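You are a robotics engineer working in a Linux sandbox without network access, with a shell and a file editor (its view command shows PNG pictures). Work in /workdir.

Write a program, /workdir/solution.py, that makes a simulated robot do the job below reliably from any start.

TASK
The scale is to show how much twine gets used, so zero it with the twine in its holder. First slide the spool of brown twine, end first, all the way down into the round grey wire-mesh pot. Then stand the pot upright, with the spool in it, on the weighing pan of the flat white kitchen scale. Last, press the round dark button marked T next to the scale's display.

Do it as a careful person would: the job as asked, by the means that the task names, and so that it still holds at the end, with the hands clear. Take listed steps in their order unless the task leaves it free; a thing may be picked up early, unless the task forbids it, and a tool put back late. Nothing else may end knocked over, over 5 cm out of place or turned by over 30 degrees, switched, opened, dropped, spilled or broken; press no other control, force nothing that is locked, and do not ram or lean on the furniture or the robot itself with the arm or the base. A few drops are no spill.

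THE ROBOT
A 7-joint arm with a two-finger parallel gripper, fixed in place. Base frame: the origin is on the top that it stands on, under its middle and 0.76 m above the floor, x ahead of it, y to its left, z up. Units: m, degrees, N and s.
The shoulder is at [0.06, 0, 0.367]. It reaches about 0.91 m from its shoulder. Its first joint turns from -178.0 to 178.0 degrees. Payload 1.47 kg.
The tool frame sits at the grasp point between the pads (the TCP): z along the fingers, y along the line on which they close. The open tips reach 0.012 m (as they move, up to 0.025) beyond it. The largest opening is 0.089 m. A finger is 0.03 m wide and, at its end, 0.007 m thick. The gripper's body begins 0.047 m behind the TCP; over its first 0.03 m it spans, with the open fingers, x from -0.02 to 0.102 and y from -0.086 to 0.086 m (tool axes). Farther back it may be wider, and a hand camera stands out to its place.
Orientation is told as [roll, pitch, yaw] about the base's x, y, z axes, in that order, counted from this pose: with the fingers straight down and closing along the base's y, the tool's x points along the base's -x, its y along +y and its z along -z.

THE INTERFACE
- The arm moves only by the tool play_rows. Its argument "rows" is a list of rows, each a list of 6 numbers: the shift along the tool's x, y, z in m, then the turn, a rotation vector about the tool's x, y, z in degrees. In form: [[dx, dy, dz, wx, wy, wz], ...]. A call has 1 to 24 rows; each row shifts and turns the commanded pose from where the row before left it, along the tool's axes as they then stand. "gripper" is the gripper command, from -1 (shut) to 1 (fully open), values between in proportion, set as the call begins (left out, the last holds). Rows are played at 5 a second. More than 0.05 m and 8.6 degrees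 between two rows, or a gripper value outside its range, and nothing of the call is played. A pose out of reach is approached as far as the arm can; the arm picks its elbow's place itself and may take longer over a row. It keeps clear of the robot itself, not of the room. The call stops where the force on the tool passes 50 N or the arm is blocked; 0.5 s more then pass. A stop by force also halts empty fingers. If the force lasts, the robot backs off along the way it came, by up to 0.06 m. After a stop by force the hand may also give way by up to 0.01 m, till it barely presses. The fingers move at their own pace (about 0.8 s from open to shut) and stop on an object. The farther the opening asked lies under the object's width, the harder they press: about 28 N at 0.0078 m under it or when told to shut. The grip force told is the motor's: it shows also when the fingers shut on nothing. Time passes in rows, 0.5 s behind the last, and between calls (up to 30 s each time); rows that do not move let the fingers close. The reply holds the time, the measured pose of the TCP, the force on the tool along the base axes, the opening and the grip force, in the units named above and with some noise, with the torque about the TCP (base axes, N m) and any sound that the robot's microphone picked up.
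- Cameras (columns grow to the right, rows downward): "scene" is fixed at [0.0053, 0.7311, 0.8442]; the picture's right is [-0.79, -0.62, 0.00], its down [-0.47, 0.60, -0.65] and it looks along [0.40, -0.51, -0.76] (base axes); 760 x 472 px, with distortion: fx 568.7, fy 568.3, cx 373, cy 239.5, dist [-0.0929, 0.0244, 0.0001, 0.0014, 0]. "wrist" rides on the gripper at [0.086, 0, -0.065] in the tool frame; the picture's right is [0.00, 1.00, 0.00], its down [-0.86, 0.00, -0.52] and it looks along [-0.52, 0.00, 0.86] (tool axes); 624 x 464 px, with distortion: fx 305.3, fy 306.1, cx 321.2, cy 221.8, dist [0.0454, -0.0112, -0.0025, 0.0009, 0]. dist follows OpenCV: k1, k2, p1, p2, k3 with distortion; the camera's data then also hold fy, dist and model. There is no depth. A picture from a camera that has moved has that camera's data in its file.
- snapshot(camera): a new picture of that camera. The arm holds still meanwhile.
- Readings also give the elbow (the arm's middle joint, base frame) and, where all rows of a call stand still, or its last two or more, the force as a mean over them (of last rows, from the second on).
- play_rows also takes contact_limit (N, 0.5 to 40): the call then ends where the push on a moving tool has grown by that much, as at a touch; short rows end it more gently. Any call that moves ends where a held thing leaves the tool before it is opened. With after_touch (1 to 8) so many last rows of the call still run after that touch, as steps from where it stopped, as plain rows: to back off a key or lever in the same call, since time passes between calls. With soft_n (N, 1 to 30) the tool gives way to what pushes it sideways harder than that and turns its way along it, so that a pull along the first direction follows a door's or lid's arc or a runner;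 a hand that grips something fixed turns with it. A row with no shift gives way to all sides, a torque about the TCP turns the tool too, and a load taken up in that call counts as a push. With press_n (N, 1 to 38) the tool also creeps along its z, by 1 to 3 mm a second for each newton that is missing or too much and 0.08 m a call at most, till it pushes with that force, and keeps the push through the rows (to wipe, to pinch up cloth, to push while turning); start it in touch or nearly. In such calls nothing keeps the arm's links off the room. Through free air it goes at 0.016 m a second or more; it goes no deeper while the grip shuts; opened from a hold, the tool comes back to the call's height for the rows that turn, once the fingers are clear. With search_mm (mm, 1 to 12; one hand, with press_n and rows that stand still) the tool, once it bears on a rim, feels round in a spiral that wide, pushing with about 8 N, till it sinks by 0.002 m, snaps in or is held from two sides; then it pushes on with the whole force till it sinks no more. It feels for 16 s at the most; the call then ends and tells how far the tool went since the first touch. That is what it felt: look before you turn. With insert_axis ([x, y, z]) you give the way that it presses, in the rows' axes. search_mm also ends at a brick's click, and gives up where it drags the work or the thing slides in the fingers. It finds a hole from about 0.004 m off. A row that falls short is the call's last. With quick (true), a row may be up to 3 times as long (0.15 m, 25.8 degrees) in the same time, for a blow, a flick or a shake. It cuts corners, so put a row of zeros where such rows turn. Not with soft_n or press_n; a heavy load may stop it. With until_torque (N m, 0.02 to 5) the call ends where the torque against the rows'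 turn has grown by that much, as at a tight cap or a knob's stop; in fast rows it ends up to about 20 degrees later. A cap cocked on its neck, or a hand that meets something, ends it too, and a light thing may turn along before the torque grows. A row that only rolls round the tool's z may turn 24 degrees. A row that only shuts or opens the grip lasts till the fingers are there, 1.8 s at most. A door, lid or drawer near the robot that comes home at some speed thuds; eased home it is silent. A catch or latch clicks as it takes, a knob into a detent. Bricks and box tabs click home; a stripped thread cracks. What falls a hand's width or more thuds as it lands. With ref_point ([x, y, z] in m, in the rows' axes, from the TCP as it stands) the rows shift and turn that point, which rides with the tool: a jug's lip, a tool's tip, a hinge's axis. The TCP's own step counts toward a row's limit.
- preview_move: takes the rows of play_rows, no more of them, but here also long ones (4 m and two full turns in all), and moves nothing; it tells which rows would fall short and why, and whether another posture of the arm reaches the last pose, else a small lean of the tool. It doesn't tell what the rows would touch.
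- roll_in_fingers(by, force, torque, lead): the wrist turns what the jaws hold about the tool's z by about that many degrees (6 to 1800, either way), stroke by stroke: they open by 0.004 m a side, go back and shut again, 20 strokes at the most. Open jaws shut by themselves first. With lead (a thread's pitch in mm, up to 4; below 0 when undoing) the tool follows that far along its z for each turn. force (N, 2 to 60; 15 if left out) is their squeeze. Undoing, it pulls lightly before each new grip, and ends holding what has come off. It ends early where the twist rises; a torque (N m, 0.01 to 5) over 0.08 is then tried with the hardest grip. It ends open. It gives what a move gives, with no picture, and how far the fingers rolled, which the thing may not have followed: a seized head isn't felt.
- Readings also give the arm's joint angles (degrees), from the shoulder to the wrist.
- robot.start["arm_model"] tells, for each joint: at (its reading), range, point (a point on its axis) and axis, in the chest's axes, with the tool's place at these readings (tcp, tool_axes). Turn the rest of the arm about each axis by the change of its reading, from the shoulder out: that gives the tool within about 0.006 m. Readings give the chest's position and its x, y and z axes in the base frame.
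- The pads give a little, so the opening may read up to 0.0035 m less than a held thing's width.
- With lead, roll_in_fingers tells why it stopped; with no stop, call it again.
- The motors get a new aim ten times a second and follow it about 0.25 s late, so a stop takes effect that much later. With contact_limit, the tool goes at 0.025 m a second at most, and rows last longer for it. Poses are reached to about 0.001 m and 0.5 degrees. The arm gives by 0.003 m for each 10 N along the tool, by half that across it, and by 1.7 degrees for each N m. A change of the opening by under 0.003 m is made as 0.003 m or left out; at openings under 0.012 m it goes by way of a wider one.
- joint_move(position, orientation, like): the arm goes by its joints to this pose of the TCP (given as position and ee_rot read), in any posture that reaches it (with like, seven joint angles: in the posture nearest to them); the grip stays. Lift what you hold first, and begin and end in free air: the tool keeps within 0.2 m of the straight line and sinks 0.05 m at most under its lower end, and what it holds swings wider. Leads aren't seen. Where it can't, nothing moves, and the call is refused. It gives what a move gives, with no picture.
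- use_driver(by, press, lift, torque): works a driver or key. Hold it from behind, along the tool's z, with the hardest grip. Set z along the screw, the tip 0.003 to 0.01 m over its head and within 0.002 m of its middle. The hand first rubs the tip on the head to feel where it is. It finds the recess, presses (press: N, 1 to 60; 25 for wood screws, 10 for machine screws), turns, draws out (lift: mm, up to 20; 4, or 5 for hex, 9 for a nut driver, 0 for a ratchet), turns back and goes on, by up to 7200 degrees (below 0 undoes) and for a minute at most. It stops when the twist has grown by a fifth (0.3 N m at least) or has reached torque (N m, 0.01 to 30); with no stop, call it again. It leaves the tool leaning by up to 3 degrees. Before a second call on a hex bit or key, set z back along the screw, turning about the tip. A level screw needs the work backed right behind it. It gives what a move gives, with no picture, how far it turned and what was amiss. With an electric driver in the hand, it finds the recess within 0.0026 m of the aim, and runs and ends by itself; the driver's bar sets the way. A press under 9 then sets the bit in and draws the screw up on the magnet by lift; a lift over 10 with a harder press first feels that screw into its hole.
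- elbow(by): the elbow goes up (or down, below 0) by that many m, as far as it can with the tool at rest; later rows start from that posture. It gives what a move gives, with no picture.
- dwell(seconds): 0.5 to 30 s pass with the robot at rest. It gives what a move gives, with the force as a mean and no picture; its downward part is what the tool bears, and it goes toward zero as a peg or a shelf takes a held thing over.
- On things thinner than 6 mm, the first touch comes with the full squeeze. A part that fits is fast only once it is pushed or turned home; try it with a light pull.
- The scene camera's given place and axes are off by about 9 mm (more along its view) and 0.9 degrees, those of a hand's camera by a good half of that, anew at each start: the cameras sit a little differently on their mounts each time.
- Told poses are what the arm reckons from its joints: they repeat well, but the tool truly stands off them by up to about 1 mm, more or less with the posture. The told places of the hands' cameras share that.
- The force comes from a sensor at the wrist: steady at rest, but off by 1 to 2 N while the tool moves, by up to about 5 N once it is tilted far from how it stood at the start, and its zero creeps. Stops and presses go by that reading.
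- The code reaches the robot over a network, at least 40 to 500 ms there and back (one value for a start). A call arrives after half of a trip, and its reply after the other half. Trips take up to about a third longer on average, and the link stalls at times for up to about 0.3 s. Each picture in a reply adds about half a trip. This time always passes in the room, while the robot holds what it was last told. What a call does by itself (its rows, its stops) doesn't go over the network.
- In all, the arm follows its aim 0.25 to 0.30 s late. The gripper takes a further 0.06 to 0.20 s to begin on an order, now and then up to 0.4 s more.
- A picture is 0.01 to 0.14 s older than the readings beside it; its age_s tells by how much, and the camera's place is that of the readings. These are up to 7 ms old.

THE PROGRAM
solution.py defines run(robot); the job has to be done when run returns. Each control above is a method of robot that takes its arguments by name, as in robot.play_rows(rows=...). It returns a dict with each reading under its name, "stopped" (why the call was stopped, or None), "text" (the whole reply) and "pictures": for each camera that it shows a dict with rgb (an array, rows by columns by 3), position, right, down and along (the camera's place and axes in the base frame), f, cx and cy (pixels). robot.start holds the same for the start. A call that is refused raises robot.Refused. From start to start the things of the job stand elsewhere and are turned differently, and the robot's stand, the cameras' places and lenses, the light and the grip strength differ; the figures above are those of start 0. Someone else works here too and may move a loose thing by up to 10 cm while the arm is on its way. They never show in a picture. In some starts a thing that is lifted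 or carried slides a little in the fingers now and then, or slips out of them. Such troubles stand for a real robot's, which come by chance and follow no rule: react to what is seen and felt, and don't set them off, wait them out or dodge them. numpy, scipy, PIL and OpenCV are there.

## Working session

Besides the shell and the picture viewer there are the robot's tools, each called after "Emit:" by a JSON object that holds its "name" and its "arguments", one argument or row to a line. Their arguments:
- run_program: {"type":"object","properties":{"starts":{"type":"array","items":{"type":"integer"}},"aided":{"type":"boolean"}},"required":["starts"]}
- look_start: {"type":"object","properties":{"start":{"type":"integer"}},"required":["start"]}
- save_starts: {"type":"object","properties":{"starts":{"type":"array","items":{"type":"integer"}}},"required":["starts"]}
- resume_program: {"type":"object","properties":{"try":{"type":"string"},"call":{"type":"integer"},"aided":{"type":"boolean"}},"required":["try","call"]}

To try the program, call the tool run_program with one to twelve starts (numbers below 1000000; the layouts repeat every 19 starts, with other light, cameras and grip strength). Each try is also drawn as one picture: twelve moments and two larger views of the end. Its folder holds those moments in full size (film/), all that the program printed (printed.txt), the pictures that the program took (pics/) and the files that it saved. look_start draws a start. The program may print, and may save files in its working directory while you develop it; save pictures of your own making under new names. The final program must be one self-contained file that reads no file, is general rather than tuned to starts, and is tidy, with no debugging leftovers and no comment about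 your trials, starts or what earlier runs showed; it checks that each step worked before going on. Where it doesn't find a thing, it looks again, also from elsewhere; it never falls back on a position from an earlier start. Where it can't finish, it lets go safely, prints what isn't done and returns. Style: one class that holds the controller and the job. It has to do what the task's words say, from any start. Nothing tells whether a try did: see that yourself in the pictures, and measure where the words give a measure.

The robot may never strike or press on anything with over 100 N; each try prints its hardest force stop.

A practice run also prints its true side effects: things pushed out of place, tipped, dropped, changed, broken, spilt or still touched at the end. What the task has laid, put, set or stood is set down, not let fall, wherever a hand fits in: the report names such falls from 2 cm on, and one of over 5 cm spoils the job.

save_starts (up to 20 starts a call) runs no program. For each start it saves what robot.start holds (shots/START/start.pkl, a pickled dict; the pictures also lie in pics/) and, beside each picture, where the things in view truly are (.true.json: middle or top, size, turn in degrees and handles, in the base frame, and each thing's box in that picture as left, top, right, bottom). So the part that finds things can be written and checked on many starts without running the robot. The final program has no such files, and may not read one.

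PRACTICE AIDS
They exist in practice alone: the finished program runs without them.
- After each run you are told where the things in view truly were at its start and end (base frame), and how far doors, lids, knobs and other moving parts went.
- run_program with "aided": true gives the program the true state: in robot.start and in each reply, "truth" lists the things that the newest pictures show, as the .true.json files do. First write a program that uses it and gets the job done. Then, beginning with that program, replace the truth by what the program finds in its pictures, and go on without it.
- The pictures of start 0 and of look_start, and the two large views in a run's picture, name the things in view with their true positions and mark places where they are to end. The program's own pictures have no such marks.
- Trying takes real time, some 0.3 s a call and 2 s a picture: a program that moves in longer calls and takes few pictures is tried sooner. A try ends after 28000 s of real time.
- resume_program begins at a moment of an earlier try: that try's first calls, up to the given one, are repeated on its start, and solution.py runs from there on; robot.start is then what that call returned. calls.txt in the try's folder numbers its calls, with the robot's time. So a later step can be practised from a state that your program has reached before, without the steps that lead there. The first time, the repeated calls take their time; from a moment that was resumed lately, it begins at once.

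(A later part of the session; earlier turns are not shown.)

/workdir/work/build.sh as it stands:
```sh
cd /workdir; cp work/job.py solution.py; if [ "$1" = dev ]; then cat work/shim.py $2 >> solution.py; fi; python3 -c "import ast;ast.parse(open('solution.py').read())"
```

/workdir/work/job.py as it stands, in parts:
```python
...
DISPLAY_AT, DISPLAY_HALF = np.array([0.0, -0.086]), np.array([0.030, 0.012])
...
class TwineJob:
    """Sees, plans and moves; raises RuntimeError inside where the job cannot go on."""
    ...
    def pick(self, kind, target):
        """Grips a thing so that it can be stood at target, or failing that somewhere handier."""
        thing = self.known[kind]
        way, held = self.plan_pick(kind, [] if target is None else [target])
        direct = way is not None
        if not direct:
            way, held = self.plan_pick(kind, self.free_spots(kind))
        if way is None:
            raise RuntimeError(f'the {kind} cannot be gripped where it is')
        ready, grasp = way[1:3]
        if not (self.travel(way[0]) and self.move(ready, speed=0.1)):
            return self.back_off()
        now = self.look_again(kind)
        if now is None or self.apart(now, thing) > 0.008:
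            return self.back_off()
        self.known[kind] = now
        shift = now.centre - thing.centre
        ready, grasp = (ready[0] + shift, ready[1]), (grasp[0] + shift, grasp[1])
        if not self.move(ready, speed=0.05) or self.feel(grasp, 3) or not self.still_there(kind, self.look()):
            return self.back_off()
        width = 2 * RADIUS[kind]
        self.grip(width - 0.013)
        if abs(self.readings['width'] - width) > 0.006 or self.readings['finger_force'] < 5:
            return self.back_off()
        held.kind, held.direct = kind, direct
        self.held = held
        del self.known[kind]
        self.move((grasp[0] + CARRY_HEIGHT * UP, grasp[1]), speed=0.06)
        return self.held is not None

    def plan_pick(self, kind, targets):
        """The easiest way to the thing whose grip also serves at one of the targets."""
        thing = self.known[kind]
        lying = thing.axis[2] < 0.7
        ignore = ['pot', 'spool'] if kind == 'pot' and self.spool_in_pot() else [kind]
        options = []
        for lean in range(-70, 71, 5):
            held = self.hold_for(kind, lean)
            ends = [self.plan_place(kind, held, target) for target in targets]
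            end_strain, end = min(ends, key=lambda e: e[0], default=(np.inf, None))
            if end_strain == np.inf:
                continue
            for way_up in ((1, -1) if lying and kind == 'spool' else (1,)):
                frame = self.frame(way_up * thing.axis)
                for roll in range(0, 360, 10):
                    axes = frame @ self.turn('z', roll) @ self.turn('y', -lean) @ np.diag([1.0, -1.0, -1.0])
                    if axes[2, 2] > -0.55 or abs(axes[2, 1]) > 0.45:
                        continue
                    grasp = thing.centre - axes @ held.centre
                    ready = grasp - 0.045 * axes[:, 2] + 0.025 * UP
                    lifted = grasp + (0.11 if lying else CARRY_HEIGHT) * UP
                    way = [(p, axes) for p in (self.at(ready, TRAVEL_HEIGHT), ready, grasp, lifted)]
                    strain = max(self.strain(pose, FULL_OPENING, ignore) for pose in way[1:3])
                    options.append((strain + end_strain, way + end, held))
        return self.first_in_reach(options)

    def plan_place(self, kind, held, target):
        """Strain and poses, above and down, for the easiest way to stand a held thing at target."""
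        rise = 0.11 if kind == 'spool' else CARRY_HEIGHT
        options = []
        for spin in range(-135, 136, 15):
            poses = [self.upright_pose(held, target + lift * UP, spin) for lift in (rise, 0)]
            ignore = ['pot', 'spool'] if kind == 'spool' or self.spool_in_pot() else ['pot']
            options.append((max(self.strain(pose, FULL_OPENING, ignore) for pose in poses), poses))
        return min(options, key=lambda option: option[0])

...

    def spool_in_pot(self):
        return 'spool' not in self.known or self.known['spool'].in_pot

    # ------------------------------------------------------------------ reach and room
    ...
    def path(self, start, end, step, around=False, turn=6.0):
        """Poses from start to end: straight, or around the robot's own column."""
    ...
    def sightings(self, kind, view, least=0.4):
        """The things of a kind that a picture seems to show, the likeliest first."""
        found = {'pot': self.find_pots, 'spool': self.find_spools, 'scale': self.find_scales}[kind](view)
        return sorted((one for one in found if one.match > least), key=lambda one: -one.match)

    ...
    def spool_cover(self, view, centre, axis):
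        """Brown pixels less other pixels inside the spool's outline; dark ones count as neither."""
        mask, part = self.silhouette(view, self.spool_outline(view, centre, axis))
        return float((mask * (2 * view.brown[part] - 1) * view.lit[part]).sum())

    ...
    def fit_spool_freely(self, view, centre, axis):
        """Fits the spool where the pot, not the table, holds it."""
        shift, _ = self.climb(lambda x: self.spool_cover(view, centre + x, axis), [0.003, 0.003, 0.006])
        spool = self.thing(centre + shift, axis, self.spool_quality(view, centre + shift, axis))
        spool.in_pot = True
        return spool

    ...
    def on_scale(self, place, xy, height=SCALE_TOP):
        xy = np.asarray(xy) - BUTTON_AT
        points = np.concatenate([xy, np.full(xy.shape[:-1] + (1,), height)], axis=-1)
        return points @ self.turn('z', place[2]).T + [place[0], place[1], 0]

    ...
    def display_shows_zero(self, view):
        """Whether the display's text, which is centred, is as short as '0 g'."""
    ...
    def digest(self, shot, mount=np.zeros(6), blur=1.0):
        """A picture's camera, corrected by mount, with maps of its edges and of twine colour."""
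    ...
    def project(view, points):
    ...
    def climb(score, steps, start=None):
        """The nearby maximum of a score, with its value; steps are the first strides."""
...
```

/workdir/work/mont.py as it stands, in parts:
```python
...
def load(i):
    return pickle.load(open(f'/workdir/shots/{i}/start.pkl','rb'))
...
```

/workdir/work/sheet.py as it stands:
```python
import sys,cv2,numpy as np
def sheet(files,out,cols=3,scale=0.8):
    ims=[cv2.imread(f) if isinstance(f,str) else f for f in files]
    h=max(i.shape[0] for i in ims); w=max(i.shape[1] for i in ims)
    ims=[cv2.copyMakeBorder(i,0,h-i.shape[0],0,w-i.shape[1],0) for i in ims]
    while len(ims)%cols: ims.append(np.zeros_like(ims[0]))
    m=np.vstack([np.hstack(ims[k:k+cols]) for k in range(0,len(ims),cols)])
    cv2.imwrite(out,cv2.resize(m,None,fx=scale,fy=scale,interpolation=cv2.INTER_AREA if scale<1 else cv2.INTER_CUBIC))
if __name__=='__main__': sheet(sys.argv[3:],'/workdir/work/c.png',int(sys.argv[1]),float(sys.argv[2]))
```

View /workdir/work/c.png

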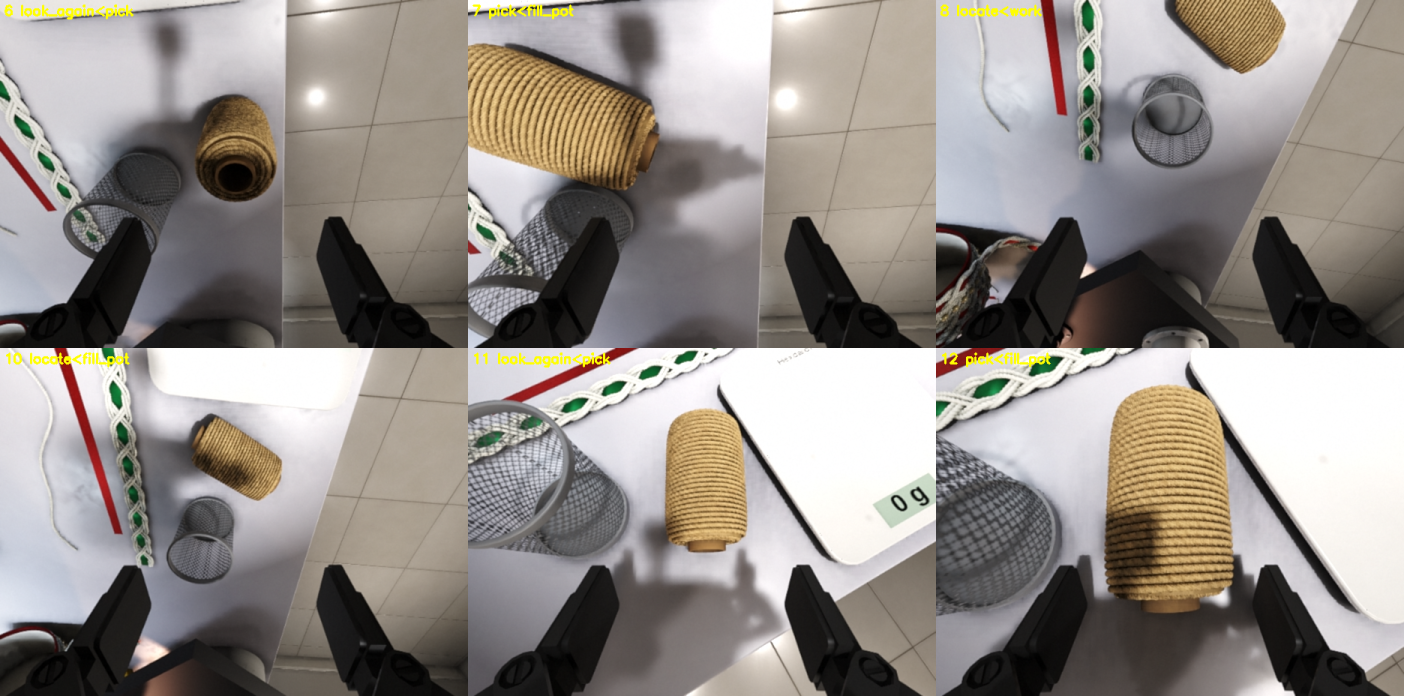

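```bash
cd /workdir; python3 - <<'E'
p='work/job.py'; s=open(p).read()
s=s.replace("""        self.held = held
        del self.known[kind]
""","""        self.held = held
        for part in self.parts(kind):
            self.known.pop(part, None)
""")
s=s.replace("""        ignore = ['pot', 'spool'] if kind == 'pot' and self.spool_in_pot() else [kind]
        options = []
        for lean in range(-70, 71, 5):""","""        ignore = self.parts(kind)
        options = []
        for lean in range(-70, 71, 5):""")
s=s.replace("""        ignore = ['pot', 'spool'] if kind == 'pot' and self.spool_in_pot() else [kind]
        here =""","""        ignore = self.parts(kind)
        here =""")
s=s.replace("""            ignore = ['pot', 'spool'] if kind == 'spool' or self.spool_in_pot() else ['pot']
""","""            ignore = ['pot', 'spool'] if kind == 'spool' else self.parts(kind)
""")
s=s.replace("""    def spool_in_pot(self):
        return 'spool' not in self.known or self.known['spool'].in_pot
""","""    def parts(self, kind):
        \"\"\"What goes along when a thing is moved.\"\"\"
        filled = kind == 'pot' and 'spool' in self.known and self.known['spool'].in_pot
        return ['pot', 'spool'] if filled else [kind]
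""")
s=s.replace("""        shift, _ = self.climb(lambda x: self.spool_cover(view, centre + x, axis), [0.003, 0.003, 0.006])
""","""        shift, _ = self.climb(lambda x: self.spool_cover(view, centre + x, axis) - 1e6 * max(np.linalg.norm(x) - 0.12, 0),
                              [0.003, 0.003, 0.006])
""")
open(p,'w').write(s)
E
grep -n spool_in_pot work/job.py; bash work/build.sh dev
```

```text
(no output)
```

Emit:
{"name": "run_program", "arguments": {
  "starts": [7,8,9,10,11,12,13,14,15,16,17,18],
  "aided": true
}}

```text
start 7: the program ran to its end; ended at 161 s after 88 calls; force stops 0; side effects: none; picture: runs/010_start7/film.png
truly, at the start (base frame, m): cord spool middle [0.282, -0.088, 0.056], turned -31.0 degrees; pen pot middle [0.386, -0.092, 0.049], turned -99.0 degrees; kitchen scale pan top [0.749, 0.018, 0.018], turned 0.0 degrees; kitchen scale tare button middle [0.804, -0.086, 0.019], slid to -0.0 (shut 0.0, open 0.002)
truly, at the end (base frame, m): cord spool middle [0.749, 0.015, 0.078], turned -8.0 degrees; pen pot middle [0.751, 0.017, 0.067], turned -80.0 degrees; kitchen scale pan top [0.749, 0.018, 0.018], turned 0.0 degrees; kitchen scale tare button middle [0.804, -0.086, 0.019], slid to -0.0 (shut 0.0, open 0.002); kitchen scale middle [0.749, 0.0, 0.009], turned 0.0 degrees; green and white spare braid middle [0.605, 0.155, 0.003], its own corners [[0.855, 0.141, 0.003], [0.855, 0.169, 0.003], [0.355, 0.169, 0.003], [0.355, 0.141, 0.003]], 100% lying open; length of red ribbon middle [0.62, 0.204, 0.0], its own corners [[0.82, 0.21, 0.0], [0.819, 0.223, 0.0], [0.42, 0.198, 0.0], [0.421, 0.185, 0.0]], 100% lying open; length of white cord middle [0.598, 0.27, 0.002]; clothes peg middle [0.583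, 0.358, 0.005], turned 140.0 degrees; peg jaw middle [0.584, 0.366, 0.005], turned to -0.0 degrees (shut 0.0, open 14.0)
truly, parts that move: kitchen scale tare button slides from 0 (shut) to 2 (open) mm: -0 at the start, -0 to -0 on the way, -0 at the end; peg jaw turns from 0 (shut) to 14 (open) degrees: -0 at the start, -0 to -0 on the way, -0 at the end; peg jaw turns from 0 (shut) to 14 (open) degrees: -0 at the start, -0 to -0 on the way, -0 at the end; peg jaw turns from 0 (shut) to 14 (open) degrees: -0 at the start, -0 to -0 on the way, -0 at the end
Done: the spool is in the pot, the pot is on the pan, and the scale is zeroed.

start 8: the program ran to its end; ended at 122 s after 72 calls; force stops 0; side effects: none; picture: runs/010_start8/film.png
truly, at the start (base frame, m): cord spool middle [0.315, -0.344, 0.056], turned -142.0 degrees; pen pot middle [0.468, -0.348, 0.049], turned 134.0 degrees; kitchen scale pan top [0.577, -0.551, 0.018], turned -45.0 degrees; kitchen scale tare button middle [0.542, -0.663, 0.019], slid to -0.0 (shut 0.0, open 0.002)
truly, at the end (base frame, m): cord spool middle [0.575, -0.546, 0.078], turned -139.0 degrees; pen pot middle [0.576, -0.548, 0.067], turned 128.0 degrees; kitchen scale tare button middle [0.542, -0.663, 0.019], slid to -0.0 (shut 0.0, open 0.002); kitchen scale middle [0.564, -0.563, 0.009], turned -45.0 degrees; green and white spare braid middle [0.608, -0.389, 0.003], its own corners [[0.775, -0.575, 0.003], [0.795, -0.555, 0.003], [0.441, -0.202, 0.003], [0.422, -0.222, 0.003]], 100% lying open; length of red ribbon middle [0.654, -0.365, 0.0], its own corners [[0.799, -0.502, 0.0], [0.808, -0.492, 0.0], [0.508, -0.227, 0.0], [0.499, -0.237, 0.0]], 100% lying open; length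 of white cord middle [0.685, -0.303, 0.002]; clothes peg middle [0.736, -0.23, 0.005], turned 95.0 degrees; peg jaw middle [0.743, -0.225, 0.005], turned to -0.0 degrees (shut 0.0, open 14.0)
truly, parts that move: kitchen scale tare button slides from 0 (shut) to 2 (open) mm: -0 at the start, -0 to -0 on the way, -0 at the end; peg jaw turns from 0 (shut) to 14 (open) degrees: -0 at the start, -0 to -0 on the way, -0 at the end; peg jaw turns from 0 (shut) to 14 (open) degrees: -0 at the start, -0 to -0 on the way, -0 at the end; peg jaw turns from 0 (shut) to 14 (open) degrees: -0 at the start, -0 to -0 on the way, -0 at the end
Done: the spool is in the pot, the pot is on the pan, and the scale is zeroed.

start 9: the program ran to its end; ended at 219 s after 115 calls; force stops 0; side effects: none; picture: runs/010_start9/film.png
truly, at the start (base frame, m): cord spool middle [0.279, 0.351, 0.056], turned 94.0 degrees; pen pot middle [0.361, 0.27, 0.049], turned -3.0 degrees; kitchen scale pan top [0.546, 0.571, 0.018], turned 45.0 degrees; kitchen scale tare button middle [0.658, 0.537, 0.019], slid to -0.0 (shut 0.0, open 0.002); green and white spare braid middle [0.318, 0.537, 0.003], its own corners [[0.505, 0.704, 0.003], [0.485, 0.724, 0.003], [0.132, 0.37, 0.003], [0.151, 0.351, 0.003]], 100% lying open; length of red ribbon middle [0.294, 0.583, 0.0], its own corners [[0.432, 0.728, 0.0], [0.422, 0.737, 0.0], [0.157, 0.437, 0.0], [0.167, 0.428, 0.0]], 100% lying open; length of white cord middle [0.232, 0.614, 0.002]; kitchen scale middle [0.559, 0.558, 0.009], turned 45.0 degrees; clothes peg middle [0.16, 0.666, 0.005], turned -175.0 degrees; peg jaw middle [0.155, 0.672, 0.005], turned to -0.0 degrees (shut 0.0, open 14.0)
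truly, at the end (base frame, m): cord spool middle [0.544, 0.569, 0.078], turned 75.0 degrees; pen pot middle [0.544, 0.57, 0.067], turned 7.0 degrees; kitchen scale pan top [0.546, 0.571, 0.018], turned 45.0 degrees; kitchen scale tare button middle [0.658, 0.537, 0.019], slid to -0.0 (shut 0.0, open 0.002); kitchen scale middle [0.559, 0.558, 0.009], turned 45.0 degrees; green and white spare braid middle [0.318, 0.537, 0.003], its own corners [[0.505, 0.704, 0.003], [0.485, 0.724, 0.003], [0.132, 0.37, 0.003], [0.151, 0.351, 0.003]], 100% lying open; length of red ribbon middle [0.294, 0.583, 0.0], its own corners [[0.432, 0.728, 0.0], [0.422, 0.737, 0.0], [0.157, 0.437, 0.0], [0.167, 0.428, 0.0]], 100% lying open; length of white cord middle [0.232, 0.614, 0.002]
truly, parts that move: kitchen scale tare button slides from 0 (shut) to 2 (open) mm: -0 at the start, -0 to -0 on the way, -0 at the end; peg jaw turns from 0 (shut) to 14 (open) degrees: -0 at the start, -0 to -0 on the way, -0 at the end; peg jaw turns from 0 (shut) to 14 (open) degrees: -0 at the start, -0 to -0 on the way, -0 at the end; peg jaw turns from 0 (shut) to 14 (open) degrees: -0 at the start, -0 to -0 on the way, -0 at the end
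Stopped, because the display did not go to zero. Not done: zero the scale.

start 10: the program ran to its end; ended at 263 s after 168 calls; force stops 0; side effects: none; picture: runs/010_start10/film.png
truly, at the start (base frame, m): cord spool middle [0.232, 0.017, 0.056], turned -49.0 degrees; pen pot middle [0.581, -0.011, 0.049], turned -95.0 degrees; kitchen scale pan top [0.805, 0.018, 0.018], turned 0.0 degrees; kitchen scale tare button middle [0.86, -0.086, 0.019], slid to -0.0 (shut 0.0, open 0.002)
truly, at the end (base frame, m): cord spool middle [0.803, 0.018, 0.078], turned 140.0 degrees; pen pot middle [0.804, 0.018, 0.067], turned -94.0 degrees; kitchen scale tare button middle [0.86, -0.086, 0.019], slid to -0.0 (shut 0.0, open 0.002); kitchen scale middle [0.805, 0.0, 0.009], turned 0.0 degrees; green and white spare braid middle [0.805, 0.155, 0.003], its own corners [[1.055, 0.141, 0.003], [1.055, 0.169, 0.003], [0.555, 0.169, 0.003], [0.555, 0.141, 0.003]], 100% lying open; length of red ribbon middle [0.82, 0.204, 0.0], its own corners [[1.02, 0.21, 0.0], [1.019, 0.223, 0.0], [0.62, 0.198, 0.0], [0.621, 0.185, 0.0]], 100% lying open; length of white cord middle [0.798, 0.27, 0.002]
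truly, parts that move: kitchen scale tare button slides from 0 (shut) to 2 (open) mm: -0 at the start, -0 to -0 on the way, -0 at the end; loaded glue stick slides from 0 (shut) to 100 (open) mm: 0 at the start, 0 to 0 on the way, 0 at the end; glue gun switch slides from 0 (shut) to 7 (open) mm: 7 at the start, 7 to 7 on the way, 7 at the end; glue gun trigger turns from 0 (shut) to 22 (open) degrees: -0 at the start, -0 to -0 on the way, -0 at the end; feed collar slides from 0 (shut) to 6 (open) mm: -0 at the start, -0 to -0 on the way, -0 at the end; wire stand turns from 0 (shut) to 70 (open) degrees: -0 at the start, -0 to -0 on the way, -0 at the end
Done: the spool is in the pot, the pot is on the pan, and the scale is zeroed.

start 11: the program ran to its end; ended at 149 s after 71 calls; force stops 0; side effects: none; picture: runs/010_start11/film.png
truly, at the start (base frame, m): cord spool middle [0.343, -0.159, 0.056], turned 158.0 degrees; pen pot middle [0.155, -0.264, 0.049], turned 100.0 degrees; kitchen scale pan top [0.519, -0.493, 0.018], turned -45.0 degrees; kitchen scale tare button middle [0.484, -0.605, 0.019], slid to -0.0 (shut 0.0, open 0.002)
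truly, at the end (base frame, m): cord spool middle [0.517, -0.493, 0.078], turned 140.0 degrees; pen pot middle [0.517, -0.49, 0.067], turned 122.0 degrees; kitchen scale pan top [0.519, -0.493, 0.018], turned -45.0 degrees; kitchen scale tare button middle [0.484, -0.605, 0.019], slid to -0.0 (shut 0.0, open 0.002); kitchen scale middle [0.506, -0.505, 0.009], turned -45.0 degrees; green and white spare braid middle [0.644, -0.424, 0.003], its own corners [[0.811, -0.611, 0.003], [0.83, -0.591, 0.003], [0.477, -0.237, 0.003], [0.457, -0.257, 0.003]], 100% lying open; length of red ribbon middle [0.689, -0.4, 0.0], its own corners [[0.834, -0.537, 0.0], [0.843, -0.527, 0.0], [0.543, -0.263, 0.0], [0.535, -0.272, 0.0]], 100% lying open; length of white cord middle [0.72, -0.338, 0.002]; clothes peg middle [0.772, -0.265, 0.005], turned 95.0 degrees
truly, parts that move: kitchen scale tare button slides from 0 (shut) to 2 (open) mm: -0 at the start, -0 to 1.2 on the way, -0 at the end; loaded glue stick slides from 0 (shut) to 100 (open) mm: 0 at the start, 0 to 0 on the way, 0 at the end; feed collar slides from 0 (shut) to 6 (open) mm: -0 at the start, -0 to -0 on the way, -0 at the end; glue gun switch slides from 0 (shut) to 7 (open) mm: 7 at the start, 7 to 7 on the way, 7 at the end; glue gun trigger turns from 0 (shut) to 22 (open) degrees: -0 at the start, -0 to -0 on the way, -0 at the end; wire stand turns from 0 (shut) to 70 (open) degrees: -0 at the start, -0 to -0 on the way, -0 at the end
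Done: the spool is in the pot, the pot is on the pan, and the scale is zeroed.

start 12: the program ran to its end; ended at 210 s after 112 calls; force stops 0; side effects: none; picture: runs/010_start12/film.png
truly, at the start (base frame, m): cord spool middle [0.424, 0.309, 0.056], turned -80.0 degrees; pen pot middle [0.26, 0.344, 0.049], turned 42.0 degrees; kitchen scale pan top [0.547, 0.572, 0.018], turned 45.0 degrees; kitchen scale tare button middle [0.659, 0.537, 0.019], slid to -0.0 (shut 0.0, open 0.002); red and white braid middle [-0.153, 0.359, 0.087], its own corners [[-0.073, 0.212, 0.003], [-0.047, 0.223, 0.003], [-0.204, 0.44, 0.03], [-0.223, 0.419, 0.029]], 63% lying open; flat-back pearl middle [-0.018, 0.586, 0.006], turned 45.0 degrees; ribbon rose middle [-0.051, 0.603, 0.01], turned 139.0 degrees; flat-back pearl middle [0.001, 0.622, 0.006], turned 45.0 degrees; ribbon rose middle [-0.037, 0.629, 0.01], turned 152.0 degrees; unfinished rope basket middle [-0.202, 0.359, 0.089], turned -133.0 degrees; flat-back pearl middle [0.038, 0.638, 0.006], turned 45.0 degrees; ribbon rose middle [-0.006, 0.663, 0.01], turned 78.0 degrees; trim tray middle [-0.01, 0.661, 0.009], turned 45.0 degrees; flat-back pearl middle [0.046, 0.661, 0.006], turned 45.0 degrees; ribbon bow middle [-0.079, 0.645, 0.008], turned 73.0 degrees; flat-back pearl middle [0.078, 0.676, 0.006], turned 45.0 degrees
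truly, at the end (base frame, m): cord spool middle [0.546, 0.572, 0.078], turned -70.0 degrees; pen pot middle [0.546, 0.572, 0.067], turned 35.0 degrees; kitchen scale tare button middle [0.659, 0.537, 0.019], slid to -0.0 (shut 0.0, open 0.002); kitchen scale middle [0.559, 0.559, 0.009], turned 45.0 degrees; green and white spare braid middle [0.318, 0.537, 0.003], its own corners [[0.505, 0.704, 0.003], [0.485, 0.724, 0.003], [0.132, 0.37, 0.003], [0.151, 0.351, 0.003]], 100% lying open; length of red ribbon middle [0.294, 0.583, 0.0], its own corners [[0.432, 0.728, 0.0], [0.422, 0.737, 0.0], [0.157, 0.437, 0.0], [0.167, 0.428, 0.0]], 100% lying open; length of white cord middle [0.232, 0.614, 0.002]
truly, parts that move: kitchen scale tare button slides from 0 (shut) to 2 (open) mm: -0 at the start, -0 to 0.8 on the way, -0 at the end; loaded glue stick slides from 0 (shut) to 100 (open) mm: 0 at the start, 0 to 0 on the way, 0 at the end; peg jaw turns from 0 (shut) to 14 (open) degrees: -0 at the start, -0 to -0 on the way, -0 at the end; peg jaw turns from 0 (shut) to 14 (open) degrees: -0 at the start, -0 to -0 on the way, -0 at the end; peg jaw turns from 0 (shut) to 14 (open) degrees: -0 at the start, -0 to -0 on the way, -0 at the end
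Stopped, because the display did not go to zero. Not done: zero the scale.

start 13: the program ran to its end; ended at 125 s after 74 calls; force stops 0; side effects: none; picture: runs/010_start13/film.png
truly, at the start (base frame, m): cord spool middle [0.258, 0.06, 0.056], turned 165.0 degrees; pen pot middle [0.323, 0.16, 0.049], turned 47.0 degrees; kitchen scale pan top [0.544, 0.498, 0.018], turned 45.0 degrees; kitchen scale tare button middle [0.656, 0.464, 0.019], slid to -0.0 (shut 0.0, open 0.002); red and white braid middle [0.059, 0.5, 0.087], its own corners [[0.14, 0.354, 0.003], [0.165, 0.364, 0.003], [0.008, 0.581, 0.03], [-0.01, 0.561, 0.029]], 63% lying open; unfinished rope basket middle [0.01, 0.501, 0.089], turned -133.0 degrees; loaded glue stick middle [-0.026, 0.282, 0.113], slid to 0.0 (shut 0.0, open 0.1); glue gun middle [-0.047, 0.313, 0.066], turned 45.0 degrees; flat-back pearl middle [0.195, 0.728, 0.006], turned 45.0 degrees; ribbon rose middle [0.161, 0.745, 0.01], turned 139.0 degrees; ribbon rose middle [0.175, 0.77, 0.01], turned 152.0 degrees; flat-back pearl middle [0.213, 0.763, 0.006], turned 45.0 degrees; ribbon bow middle [0.133, 0.786, 0.008], turned 73.0 degrees; flat-back pearl middle [0.25, 0.779, 0.006], turned 45.0 degrees; ribbon rose middle [0.206, 0.804, 0.01], turned 78.0 degrees; trim tray middle [0.202, 0.803, 0.009], turned 45.0 degrees
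truly, at the end (base frame, m): cord spool middle [0.542, 0.496, 0.078], turned -173.0 degrees; pen pot middle [0.542, 0.499, 0.067], turned 61.0 degrees; kitchen scale pan top [0.544, 0.498, 0.018], turned 45.0 degrees; kitchen scale tare button middle [0.656, 0.464, 0.019], slid to -0.0 (shut 0.0, open 0.002); kitchen scale middle [0.557, 0.486, 0.009], turned 45.0 degrees; green and white spare braid middle [0.53, 0.679, 0.003], its own corners [[0.717, 0.846, 0.003], [0.697, 0.865, 0.003], [0.344, 0.512, 0.003], [0.364, 0.492, 0.003]], 100% lying open; length of red ribbon middle [0.506, 0.724, 0.0], its own corners [[0.644, 0.869, 0.0], [0.634, 0.878, 0.0], [0.369, 0.579, 0.0], [0.379, 0.57, 0.0]], 100% lying open; length of white cord middle [0.444, 0.755, 0.002]; clothes peg middle [0.372, 0.807, 0.005], turned -175.0 degrees; peg jaw middle [0.367, 0.813, 0.005], turned to -0.0 degrees (shut 0.0, open 14.0)
truly, parts that move: kitchen scale tare button slides from 0 (shut) to 2 (open) mm: -0 at the start, -0 to -0 on the way, -0 at the end; loaded glue stick slides from 0 (shut) to 100 (open) mm: 0 at the start, 0 to 0 on the way, 0 at the end; glue gun switch slides from 0 (shut) to 7 (open) mm: 7 at the start, 7 to 7 on the way, 7 at the end; peg jaw turns from 0 (shut) to 14 (open) degrees: -0 at the start, -0 to -0 on the way, -0 at the end; peg jaw turns from 0 (shut) to 14 (open) degrees: -0 at the start, -0 to -0 on the way, -0 at the end; peg jaw turns from 0 (shut) to 14 (open) degrees: -0 at the start, -0 to -0 on the way, -0 at the end
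Done: the spool is in the pot, the pot is on the pan, and the scale is zeroed.

start 14: the program ran to its end; ended at 273 s after 154 calls; force stops 0; side effects: none; picture: runs/010_start14/film.png
truly, at the start (base frame, m): cord spool middle [0.195, 0.195, 0.056], turned 77.0 degrees; pen pot middle [0.354, 0.424, 0.049], turned 4.0 degrees; kitchen scale pan top [0.55, 0.575, 0.018], turned 45.0 degrees; kitchen scale tare button middle [0.663, 0.541, 0.019], slid to -0.0 (shut 0.0, open 0.002)
truly, at the end (base frame, m): cord spool middle [0.544, 0.572, 0.078], turned -97.0 degrees; pen pot middle [0.547, 0.574, 0.067], turned -5.0 degrees; kitchen scale tare button middle [0.663, 0.541, 0.019], slid to -0.0 (shut 0.0, open 0.002); kitchen scale middle [0.563, 0.563, 0.009], turned 45.0 degrees; green and white spare braid middle [0.318, 0.537, 0.003], its own corners [[0.505, 0.704, 0.003], [0.485, 0.724, 0.003], [0.132, 0.37, 0.003], [0.151, 0.351, 0.003]], 100% lying open; length of red ribbon middle [0.294, 0.583, 0.0], its own corners [[0.432, 0.728, 0.0], [0.422, 0.737, 0.0], [0.157, 0.437, 0.0], [0.167, 0.428, 0.0]], 100% lying open; length of white cord middle [0.232, 0.614, 0.002]
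truly, parts that move: kitchen scale tare button slides from 0 (shut) to 2 (open) mm: -0 at the start, -0 to -0 on the way, -0 at the end; peg jaw turns from 0 (shut) to 14 (open) degrees: -0 at the start, -0 to -0 on the way, -0 at the end; peg jaw turns from 0 (shut) to 14 (open) degrees: -0 at the start, -0 to -0 on the way, -0 at the end; peg jaw turns from 0 (shut) to 14 (open) degrees: -0 at the start, -0 to -0 on the way, -0 at the end; peg jaw turns from 0 (shut) to 14 (open) degrees: -0 at the start, -0 to -0 on the way, -0 at the end
Stopped, because the display did not go to zero. Not done: zero the scale.

start 15: the program ran to its end; ended at 125 s after 71 calls; force stops 0; side effects: none; picture: runs/010_start15/film.png
truly, at the start (base frame, m): cord spool middle [0.151, -0.214, 0.056], turned 60.0 degrees; pen pot middle [0.455, -0.394, 0.049], turned -159.0 degrees; kitchen scale pan top [0.566, -0.541, 0.018], turned -45.0 degrees; kitchen scale tare button middle [0.532, -0.653, 0.019], slid to -0.0 (shut 0.0, open 0.002)
truly, at the end (base frame, m): cord spool middle [0.565, -0.538, 0.078], turned 78.0 degrees; pen pot middle [0.567, -0.54, 0.067], turned -166.0 degrees; kitchen scale tare button middle [0.532, -0.653, 0.019], slid to -0.0 (shut 0.0, open 0.002); kitchen scale middle [0.554, -0.554, 0.009], turned -45.0 degrees; green and white spare braid middle [0.75, -0.53, 0.003], its own corners [[0.916, -0.717, 0.003], [0.936, -0.697, 0.003], [0.583, -0.344, 0.003], [0.563, -0.363, 0.003]], 100% lying open; length of red ribbon middle [0.795, -0.506, 0.0], its own corners [[0.94, -0.644, 0.0], [0.949, -0.634, 0.0], [0.649, -0.369, 0.0], [0.641, -0.379, 0.0]], 100% lying open; length of white cord middle [0.826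, -0.444, 0.002]
truly, parts that move: kitchen scale tare button slides from 0 (shut) to 2 (open) mm: -0 at the start, -0 to -0 on the way, -0 at the end; glue gun switch slides from 0 (shut) to 7 (open) mm: 7 at the start, 7 to 7 on the way, 7 at the end; loaded glue stick slides from 0 (shut) to 100 (open) mm: 0 at the start, 0 to 0 on the way, 0 at the end; glue gun trigger turns from 0 (shut) to 22 (open) degrees: -0 at the start, -0 to -0 on the way, -0 at the end; feed collar slides from 0 (shut) to 6 (open) mm: -0 at the start, -0 to -0 on the way, -0 at the end; wire stand turns from 0 (shut) to 70 (open) degrees: -0 at the start, -0 to -0 on the way, -0 at the end
Done: the spool is in the pot, the pot is on the pan, and the scale is zeroed.

start 16: the program ran to its end; ended at 129 s after 81 calls; force stops 0; side effects: none; picture: runs/010_start16/film.png
truly, at the start (base frame, m): cord spool middle [0.021, 0.567, 0.056], turned -1.0 degrees; pen pot middle [0.064, 0.284, 0.049], turned -20.0 degrees; kitchen scale pan top [-0.018, 0.735, 0.018], turned 90.0 degrees; kitchen scale tare button middle [0.086, 0.79, 0.019], slid to -0.0 (shut 0.0, open 0.002); green and white spare braid middle [-0.155, 0.605, 0.003], its own corners [[-0.141, 0.855, 0.003], [-0.169, 0.855, 0.003], [-0.169, 0.355, 0.003], [-0.141, 0.355, 0.003]], 100% lying open; length of red ribbon middle [-0.204, 0.62, 0.0], its own corners [[-0.21, 0.82, 0.0], [-0.223, 0.819, 0.0], [-0.199, 0.42, 0.0], [-0.185, 0.421, 0.0]], 100% lying open; length of white cord middle [-0.27, 0.598, 0.002]; clothes peg middle [-0.358, 0.583, 0.005], turned -130.0 degrees; peg jaw middle [-0.366, 0.584, 0.005], turned to -0.0 degrees (shut 0.0, open 14.0); red and white braid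 middle [-0.362, 0.145, 0.087], its own corners [[-0.202, 0.099, 0.003], [-0.191, 0.125, 0.003], [-0.455, 0.167, 0.03], [-0.454, 0.139, 0.029]], 63% lying open; ribbon rose middle [-0.463, 0.39, 0.01], turned -176.0 degrees; ribbon rose middle [-0.471, 0.418, 0.01], turned -163.0 degrees; ribbon rose middle [-0.473, 0.464, 0.01], turned 123.0 degrees; trim tray middle [-0.475, 0.46, 0.009], turned 90.0 degrees; ribbon bow middle [-0.479, 0.523, 0.008], turned -155.0 degrees; peg jaw middle [-0.428, 0.624, 0.005], turned to -0.0 degrees (shut 0.0, open 14.0)
truly, at the end (base frame, m): cord spool middle [-0.02, 0.737, 0.078], turned -25.0 degrees; pen pot middle [-0.019, 0.736, 0.067], turned -43.0 degrees; kitchen scale tare button middle [0.086, 0.79, 0.019], slid to -0.0 (shut 0.0, open 0.002); kitchen scale middle [0.0, 0.735, 0.009], turned 90.0 degrees; green and white spare braid middle [-0.155, 0.605, 0.003], its own corners [[-0.141, 0.855, 0.003], [-0.169, 0.855, 0.003], [-0.169, 0.355, 0.003], [-0.141, 0.355, 0.003]], 100% lying open; length of red ribbon middle [-0.204, 0.62, 0.0], its own corners [[-0.21, 0.82, 0.0], [-0.223, 0.819, 0.0], [-0.199, 0.42, 0.0], [-0.185, 0.421, 0.0]], 100% lying open; length of white cord middle [-0.27, 0.598, 0.002]; clothes peg middle [-0.358, 0.583, 0.005], turned -130.0 degrees; peg jaw middle [-0.366, 0.584, 0.005], turned to -0.0 degrees (shut 0.0, open 14.0)
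truly, parts that move: kitchen scale tare button slides from 0 (shut) to 2 (open) mm: -0 at the start, -0 to -0 on the way, -0 at the end; peg jaw turns from 0 (shut) to 14 (open) degrees: -0 at the start, -0 to -0 on the way, -0 at the end; peg jaw turns from 0 (shut) to 14 (open) degrees: -0 at the start, -0 to -0 on the way, -0 at the end; peg jaw turns from 0 (shut) to 14 (open) degrees: -0 at the start, -0 to -0 on the way, -0 at the end; loaded glue stick slides from 0 (shut) to 100 (open) mm: 0 at the start, 0 to 0 on the way, 0 at the end
Done: the spool is in the pot, the pot is on the pan, and the scale is zeroed.

start 17: the program ran to its end; ended at 144 s after 70 calls; force stops 0; side effects: none; picture: runs/010_start17/film.png
truly, at the start (base frame, m): cord spool middle [0.494, 0.098, 0.056], turned -171.0 degrees; pen pot middle [0.374, 0.063, 0.049], turned -172.0 degrees; kitchen scale pan top [0.792, -0.032, 0.018], turned 0.0 degrees; kitchen scale tare button middle [0.847, -0.136, 0.019], slid to -0.0 (shut 0.0, open 0.002)
truly, at the end (base frame, m): cord spool middle [0.793, -0.031, 0.078], turned -162.0 degrees; pen pot middle [0.792, -0.032, 0.067], turned -164.0 degrees; kitchen scale tare button middle [0.847, -0.136, 0.019], slid to -0.0 (shut 0.0, open 0.002); kitchen scale middle [0.792, -0.05, 0.009], turned 0.0 degrees; green and white spare braid middle [0.855, 0.105, 0.003], its own corners [[1.105, 0.091, 0.003], [1.105, 0.119, 0.003], [0.605, 0.119, 0.003], [0.605, 0.091, 0.003]], 100% lying open; length of red ribbon middle [0.87, 0.154, 0.0], its own corners [[1.07, 0.16, 0.0], [1.069, 0.173, 0.0], [0.67, 0.148, 0.0], [0.671, 0.135, 0.0]], 100% lying open; length of white cord middle [0.848, 0.22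, 0.002]; clothes peg middle [0.833, 0.308, 0.005], turned 140.0 degrees; peg jaw middle [0.834, 0.316, 0.005], turned to -0.0 degrees (shut 0.0, open 14.0)
truly, parts that move: kitchen scale tare button slides from 0 (shut) to 2 (open) mm: -0 at the start, -0 to 0.8 on the way, -0 at the end; loaded glue stick slides from 0 (shut) to 100 (open) mm: 0 at the start, 0 to 0 on the way, 0 at the end; glue gun trigger turns from 0 (shut) to 22 (open) degrees: -0 at the start, -0 to -0 on the way, -0 at the end; glue gun switch slides from 0 (shut) to 7 (open) mm: 7 at the start, 7 to 7 on the way, 7 at the end; feed collar slides from 0 (shut) to 6 (open) mm: -0 at the start, -0 to -0 on the way, -0 at the end; wire stand turns from 0 (shut) to 70 (open) degrees: -0 at the start, -0 to -0 on the way, -0 at the end; peg jaw turns from 0 (shut) to 14 (open) degrees: -0 at the start, -0 to -0 on the way, -0 at the end; peg jaw turns from 0 (shut) to 14 (open) degrees: -0 at the start, -0 to -0 on the way, -0 at the end
Done: the spool is in the pot, the pot is on the pan, and the scale is zeroed.

start 18: the program ran to its end; ended at 132 s after 73 calls; force stops 0; side effects: none; picture: runs/010_start18/film.png
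truly, at the start (base frame, m): cord spool middle [-0.004, -0.184, 0.056], turned -72.0 degrees; pen pot middle [0.209, 0.14, 0.049], turned 143.0 degrees; kitchen scale pan top [0.41, 0.226, 0.018], turned 45.0 degrees; kitchen scale tare button middle [0.523, 0.192, 0.019], slid to -0.0 (shut 0.0, open 0.002); kitchen scale middle [0.423, 0.213, 0.009], turned 45.0 degrees; green and white spare braid middle [0.248, 0.325, 0.003], its own corners [[0.434, 0.492, 0.003], [0.414, 0.512, 0.003], [0.061, 0.158, 0.003], [0.081, 0.139, 0.003]], 100% lying open; length of red ribbon middle [0.224, 0.37, 0.0], its own corners [[0.361, 0.516, 0.0], [0.351, 0.525, 0.0], [0.086, 0.225, 0.0], [0.096, 0.216, 0.0]], 100% lying open
truly, at the end (base frame, m): cord spool middle [0.409, 0.227, 0.078], turned 59.0 degrees; pen pot middle [0.409, 0.228, 0.067], turned 137.0 degrees; kitchen scale pan top [0.41, 0.226, 0.018], turned 45.0 degrees; kitchen scale tare button middle [0.523, 0.192, 0.019], slid to -0.0 (shut 0.0, open 0.002); kitchen scale middle [0.423, 0.213, 0.009], turned 45.0 degrees; green and white spare braid middle [0.248, 0.325, 0.003], its own corners [[0.434, 0.492, 0.003], [0.414, 0.512, 0.003], [0.061, 0.158, 0.003], [0.081, 0.139, 0.003]], 100% lying open; length of red ribbon middle [0.224, 0.37, 0.0], its own corners [[0.361, 0.516, 0.0], [0.351, 0.525, 0.0], [0.086, 0.225, 0.0], [0.096, 0.216, 0.0]], 100% lying open; length of white cord middle [0.162, 0.402, 0.002]
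truly, parts that move: kitchen scale tare button slides from 0 (shut) to 2 (open) mm: -0 at the start, -0 to -0 on the way, -0 at the end; peg jaw turns from 0 (shut) to 14 (open) degrees: -0 at the start, -0 to -0 on the way, -0 at the end; loaded glue stick slides from 0 (shut) to 100 (open) mm: 0 at the start, 0 to 0 on the way, 0 at the end; glue gun trigger turns from 0 (shut) to 22 (open) degrees: -0 at the start, -0 to -0 on the way, -0 at the end
Done: the spool is in the pot, the pot is on the pan, and the scale is zeroed.
```

```bash
cd /workdir
grep -h -e press_button -e display_sh runs/010_start{9,12,14}/out.txt | tr '\n' ' '; echo; grep -h click runs/010_start{9,12,14}/out.txt | cut -c1-120
cat > work/disp.py <<'E'
import sys,pickle,cv2,numpy as np,glob
sys.path.insert(0,'/workdir/work')
from job import *
from sheet import sheet
def J(e):
    j=TwineJob.__new__(TwineJob); j.known=e['known']; j.mount=e['mount']; j.shoulder=np.array([.06,0,.367]); j.held=e['held']; j.readings=e['state']; j.footings=[]; return j
if __name__=='__main__':
    ims=[]
    for f in sorted(glob.glob('/workdir/runs/0[01][890]_*/log.pkl')):
        L=pickle.load(open(f,'rb'))
        E=[(k,e) for k,e in enumerate(L) if e['tag']=='locate<zero_scale'][:2]
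        for k,e in E:
            j=J(e); v=j.digest(e['pic'],e['mount'],2.0)
            j.known['scale']=j.sightings('scale',v)[0]
            x,y=np.meshgrid(np.arange(-0.04,0.07,0.0005),np.arange(0.02,-0.02,-0.0005))
            P=j.project(v,j.on_scale(j.known['scale'].place,DISPLAY_AT+np.dstack([x,y])))
            im=cv2.remap(cv2.cvtColor(e['pic']['rgb'],cv2.COLOR_RGB2BGR),P,None,cv2.INTER_CUBIC)
            cv2.putText(im,f.split('/')[-2][9:]+f' {int(j.display_shows_zero(v))}',(2,12),0,0.45,(0,0,255),1); ims.append(im)
    sheet(ims,'/workdir/work/c.png',6,1.0)
E
python3 work/disp.py
```

```text
press_button True (0s) display_shows_zero False (0s) press_button True (0s) display_shows_zero False (0s) press_button True (0s) display_shows_zero False (0s) press_button True (0s) display_shows_zero False (0s) press_button True (0s) display_shows_zero False (0s) press_button True (0s) display_shows_zero False (0s) press_button True (0s) display_shows_zero False (0s) press_button True (0s) display_shows_zero False (0s) press_button True (0s) display_shows_zero False (0s) press_button True (0s) display_shows_zero False (0s) press_button True (0s) display_shows_zero False (0s) press_button True (0s) display_shows_zero False (0s) 
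    #67 play_ 118.1 [0.6567, 0.5335, 0.0558] [0.0, 35.1, -123.3] F [0.0, 0.2, -0.5] w 0.0 21.7 q [36, 75, 10, 58, 10, 15
    #80 play_ 149.3 [0.6561, 0.5322, 0.0526] [0.0, 35.1, -123.0] F [0.0, 0.2, 0.1] w 0.0 22.8 q [36, 75, 9, 58, 12, 14, 
    #95 play_ 179.4 [0.6571, 0.5321, 0.0523] [0.0, 34.9, -123.0] F [0.0, 0.3, 0.1] w 0.0 22.6 q [36, 76, 10, 57, 11, 15,
    #110 play_ 210.7 [0.6567, 0.5319, 0.0511] [0.0, 34.9, -123.1] F [0.1, 0.5, 0.1] w 0.0 21.8 q [36, 76, 9, 57, 13, 15,
    #61 play_ 108.5 [0.6555, 0.5342, 0.0483] [0.2, 39.9, -122.8] F [-3.3, -0.7, 2.1] w 0.0 21.0 q [43, 76, 0, 57, 48, 12
    #78 play_ 140.9 [0.6554, 0.5323, 0.0526] [-0.3, 40.1, -123.2] F [-3.0, -0.3, -0.6] w 0.0 20.6 q [42, 75, 2, 59, 46, 
    #92 play_ 170.5 [0.655, 0.5324, 0.0519] [-0.1, 39.9, -123.3] F [-3.1, -0.4, -0.6] w 0.0 22.0 q [42, 75, 1, 59, 46, 1
    #106 play_ 200.5 [0.6551, 0.5332, 0.0506] [-0.3, 40.0, -123.2] F [-2.9, -0.8, -0.4] w 0.0 19.8 q [42, 75, 2, 58, 46,
    #109 play_ 181.3 [0.6578, 0.5353, 0.0545] [-0.1, 40.3, -123.0] F [0.5, 0.4, -1.0] w 0.0 21.5 q [33, 76, 15, 61, 12, 
    #122 play_ 209.8 [0.658, 0.5367, 0.0535] [-0.3, 39.9, -123.4] F [0.3, 0.0, -0.9] w 0.0 20.1 q [34, 76, 14, 60, 12, 8
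    #136 play_ 238.4 [0.6588, 0.5352, 0.0531] [0.1, 39.9, -123.2] F [0.3, 0.3, -1.0] w 0.0 22.5 q [34, 76, 13, 60, 15, 8
    #149 play_ 265.5 [0.6588, 0.5367, 0.0506] [-0.2, 39.9, -122.9] F [0.5, 0.3, -1.0] w 0.0 22.7 q [34, 77, 14, 59, 14, 
```

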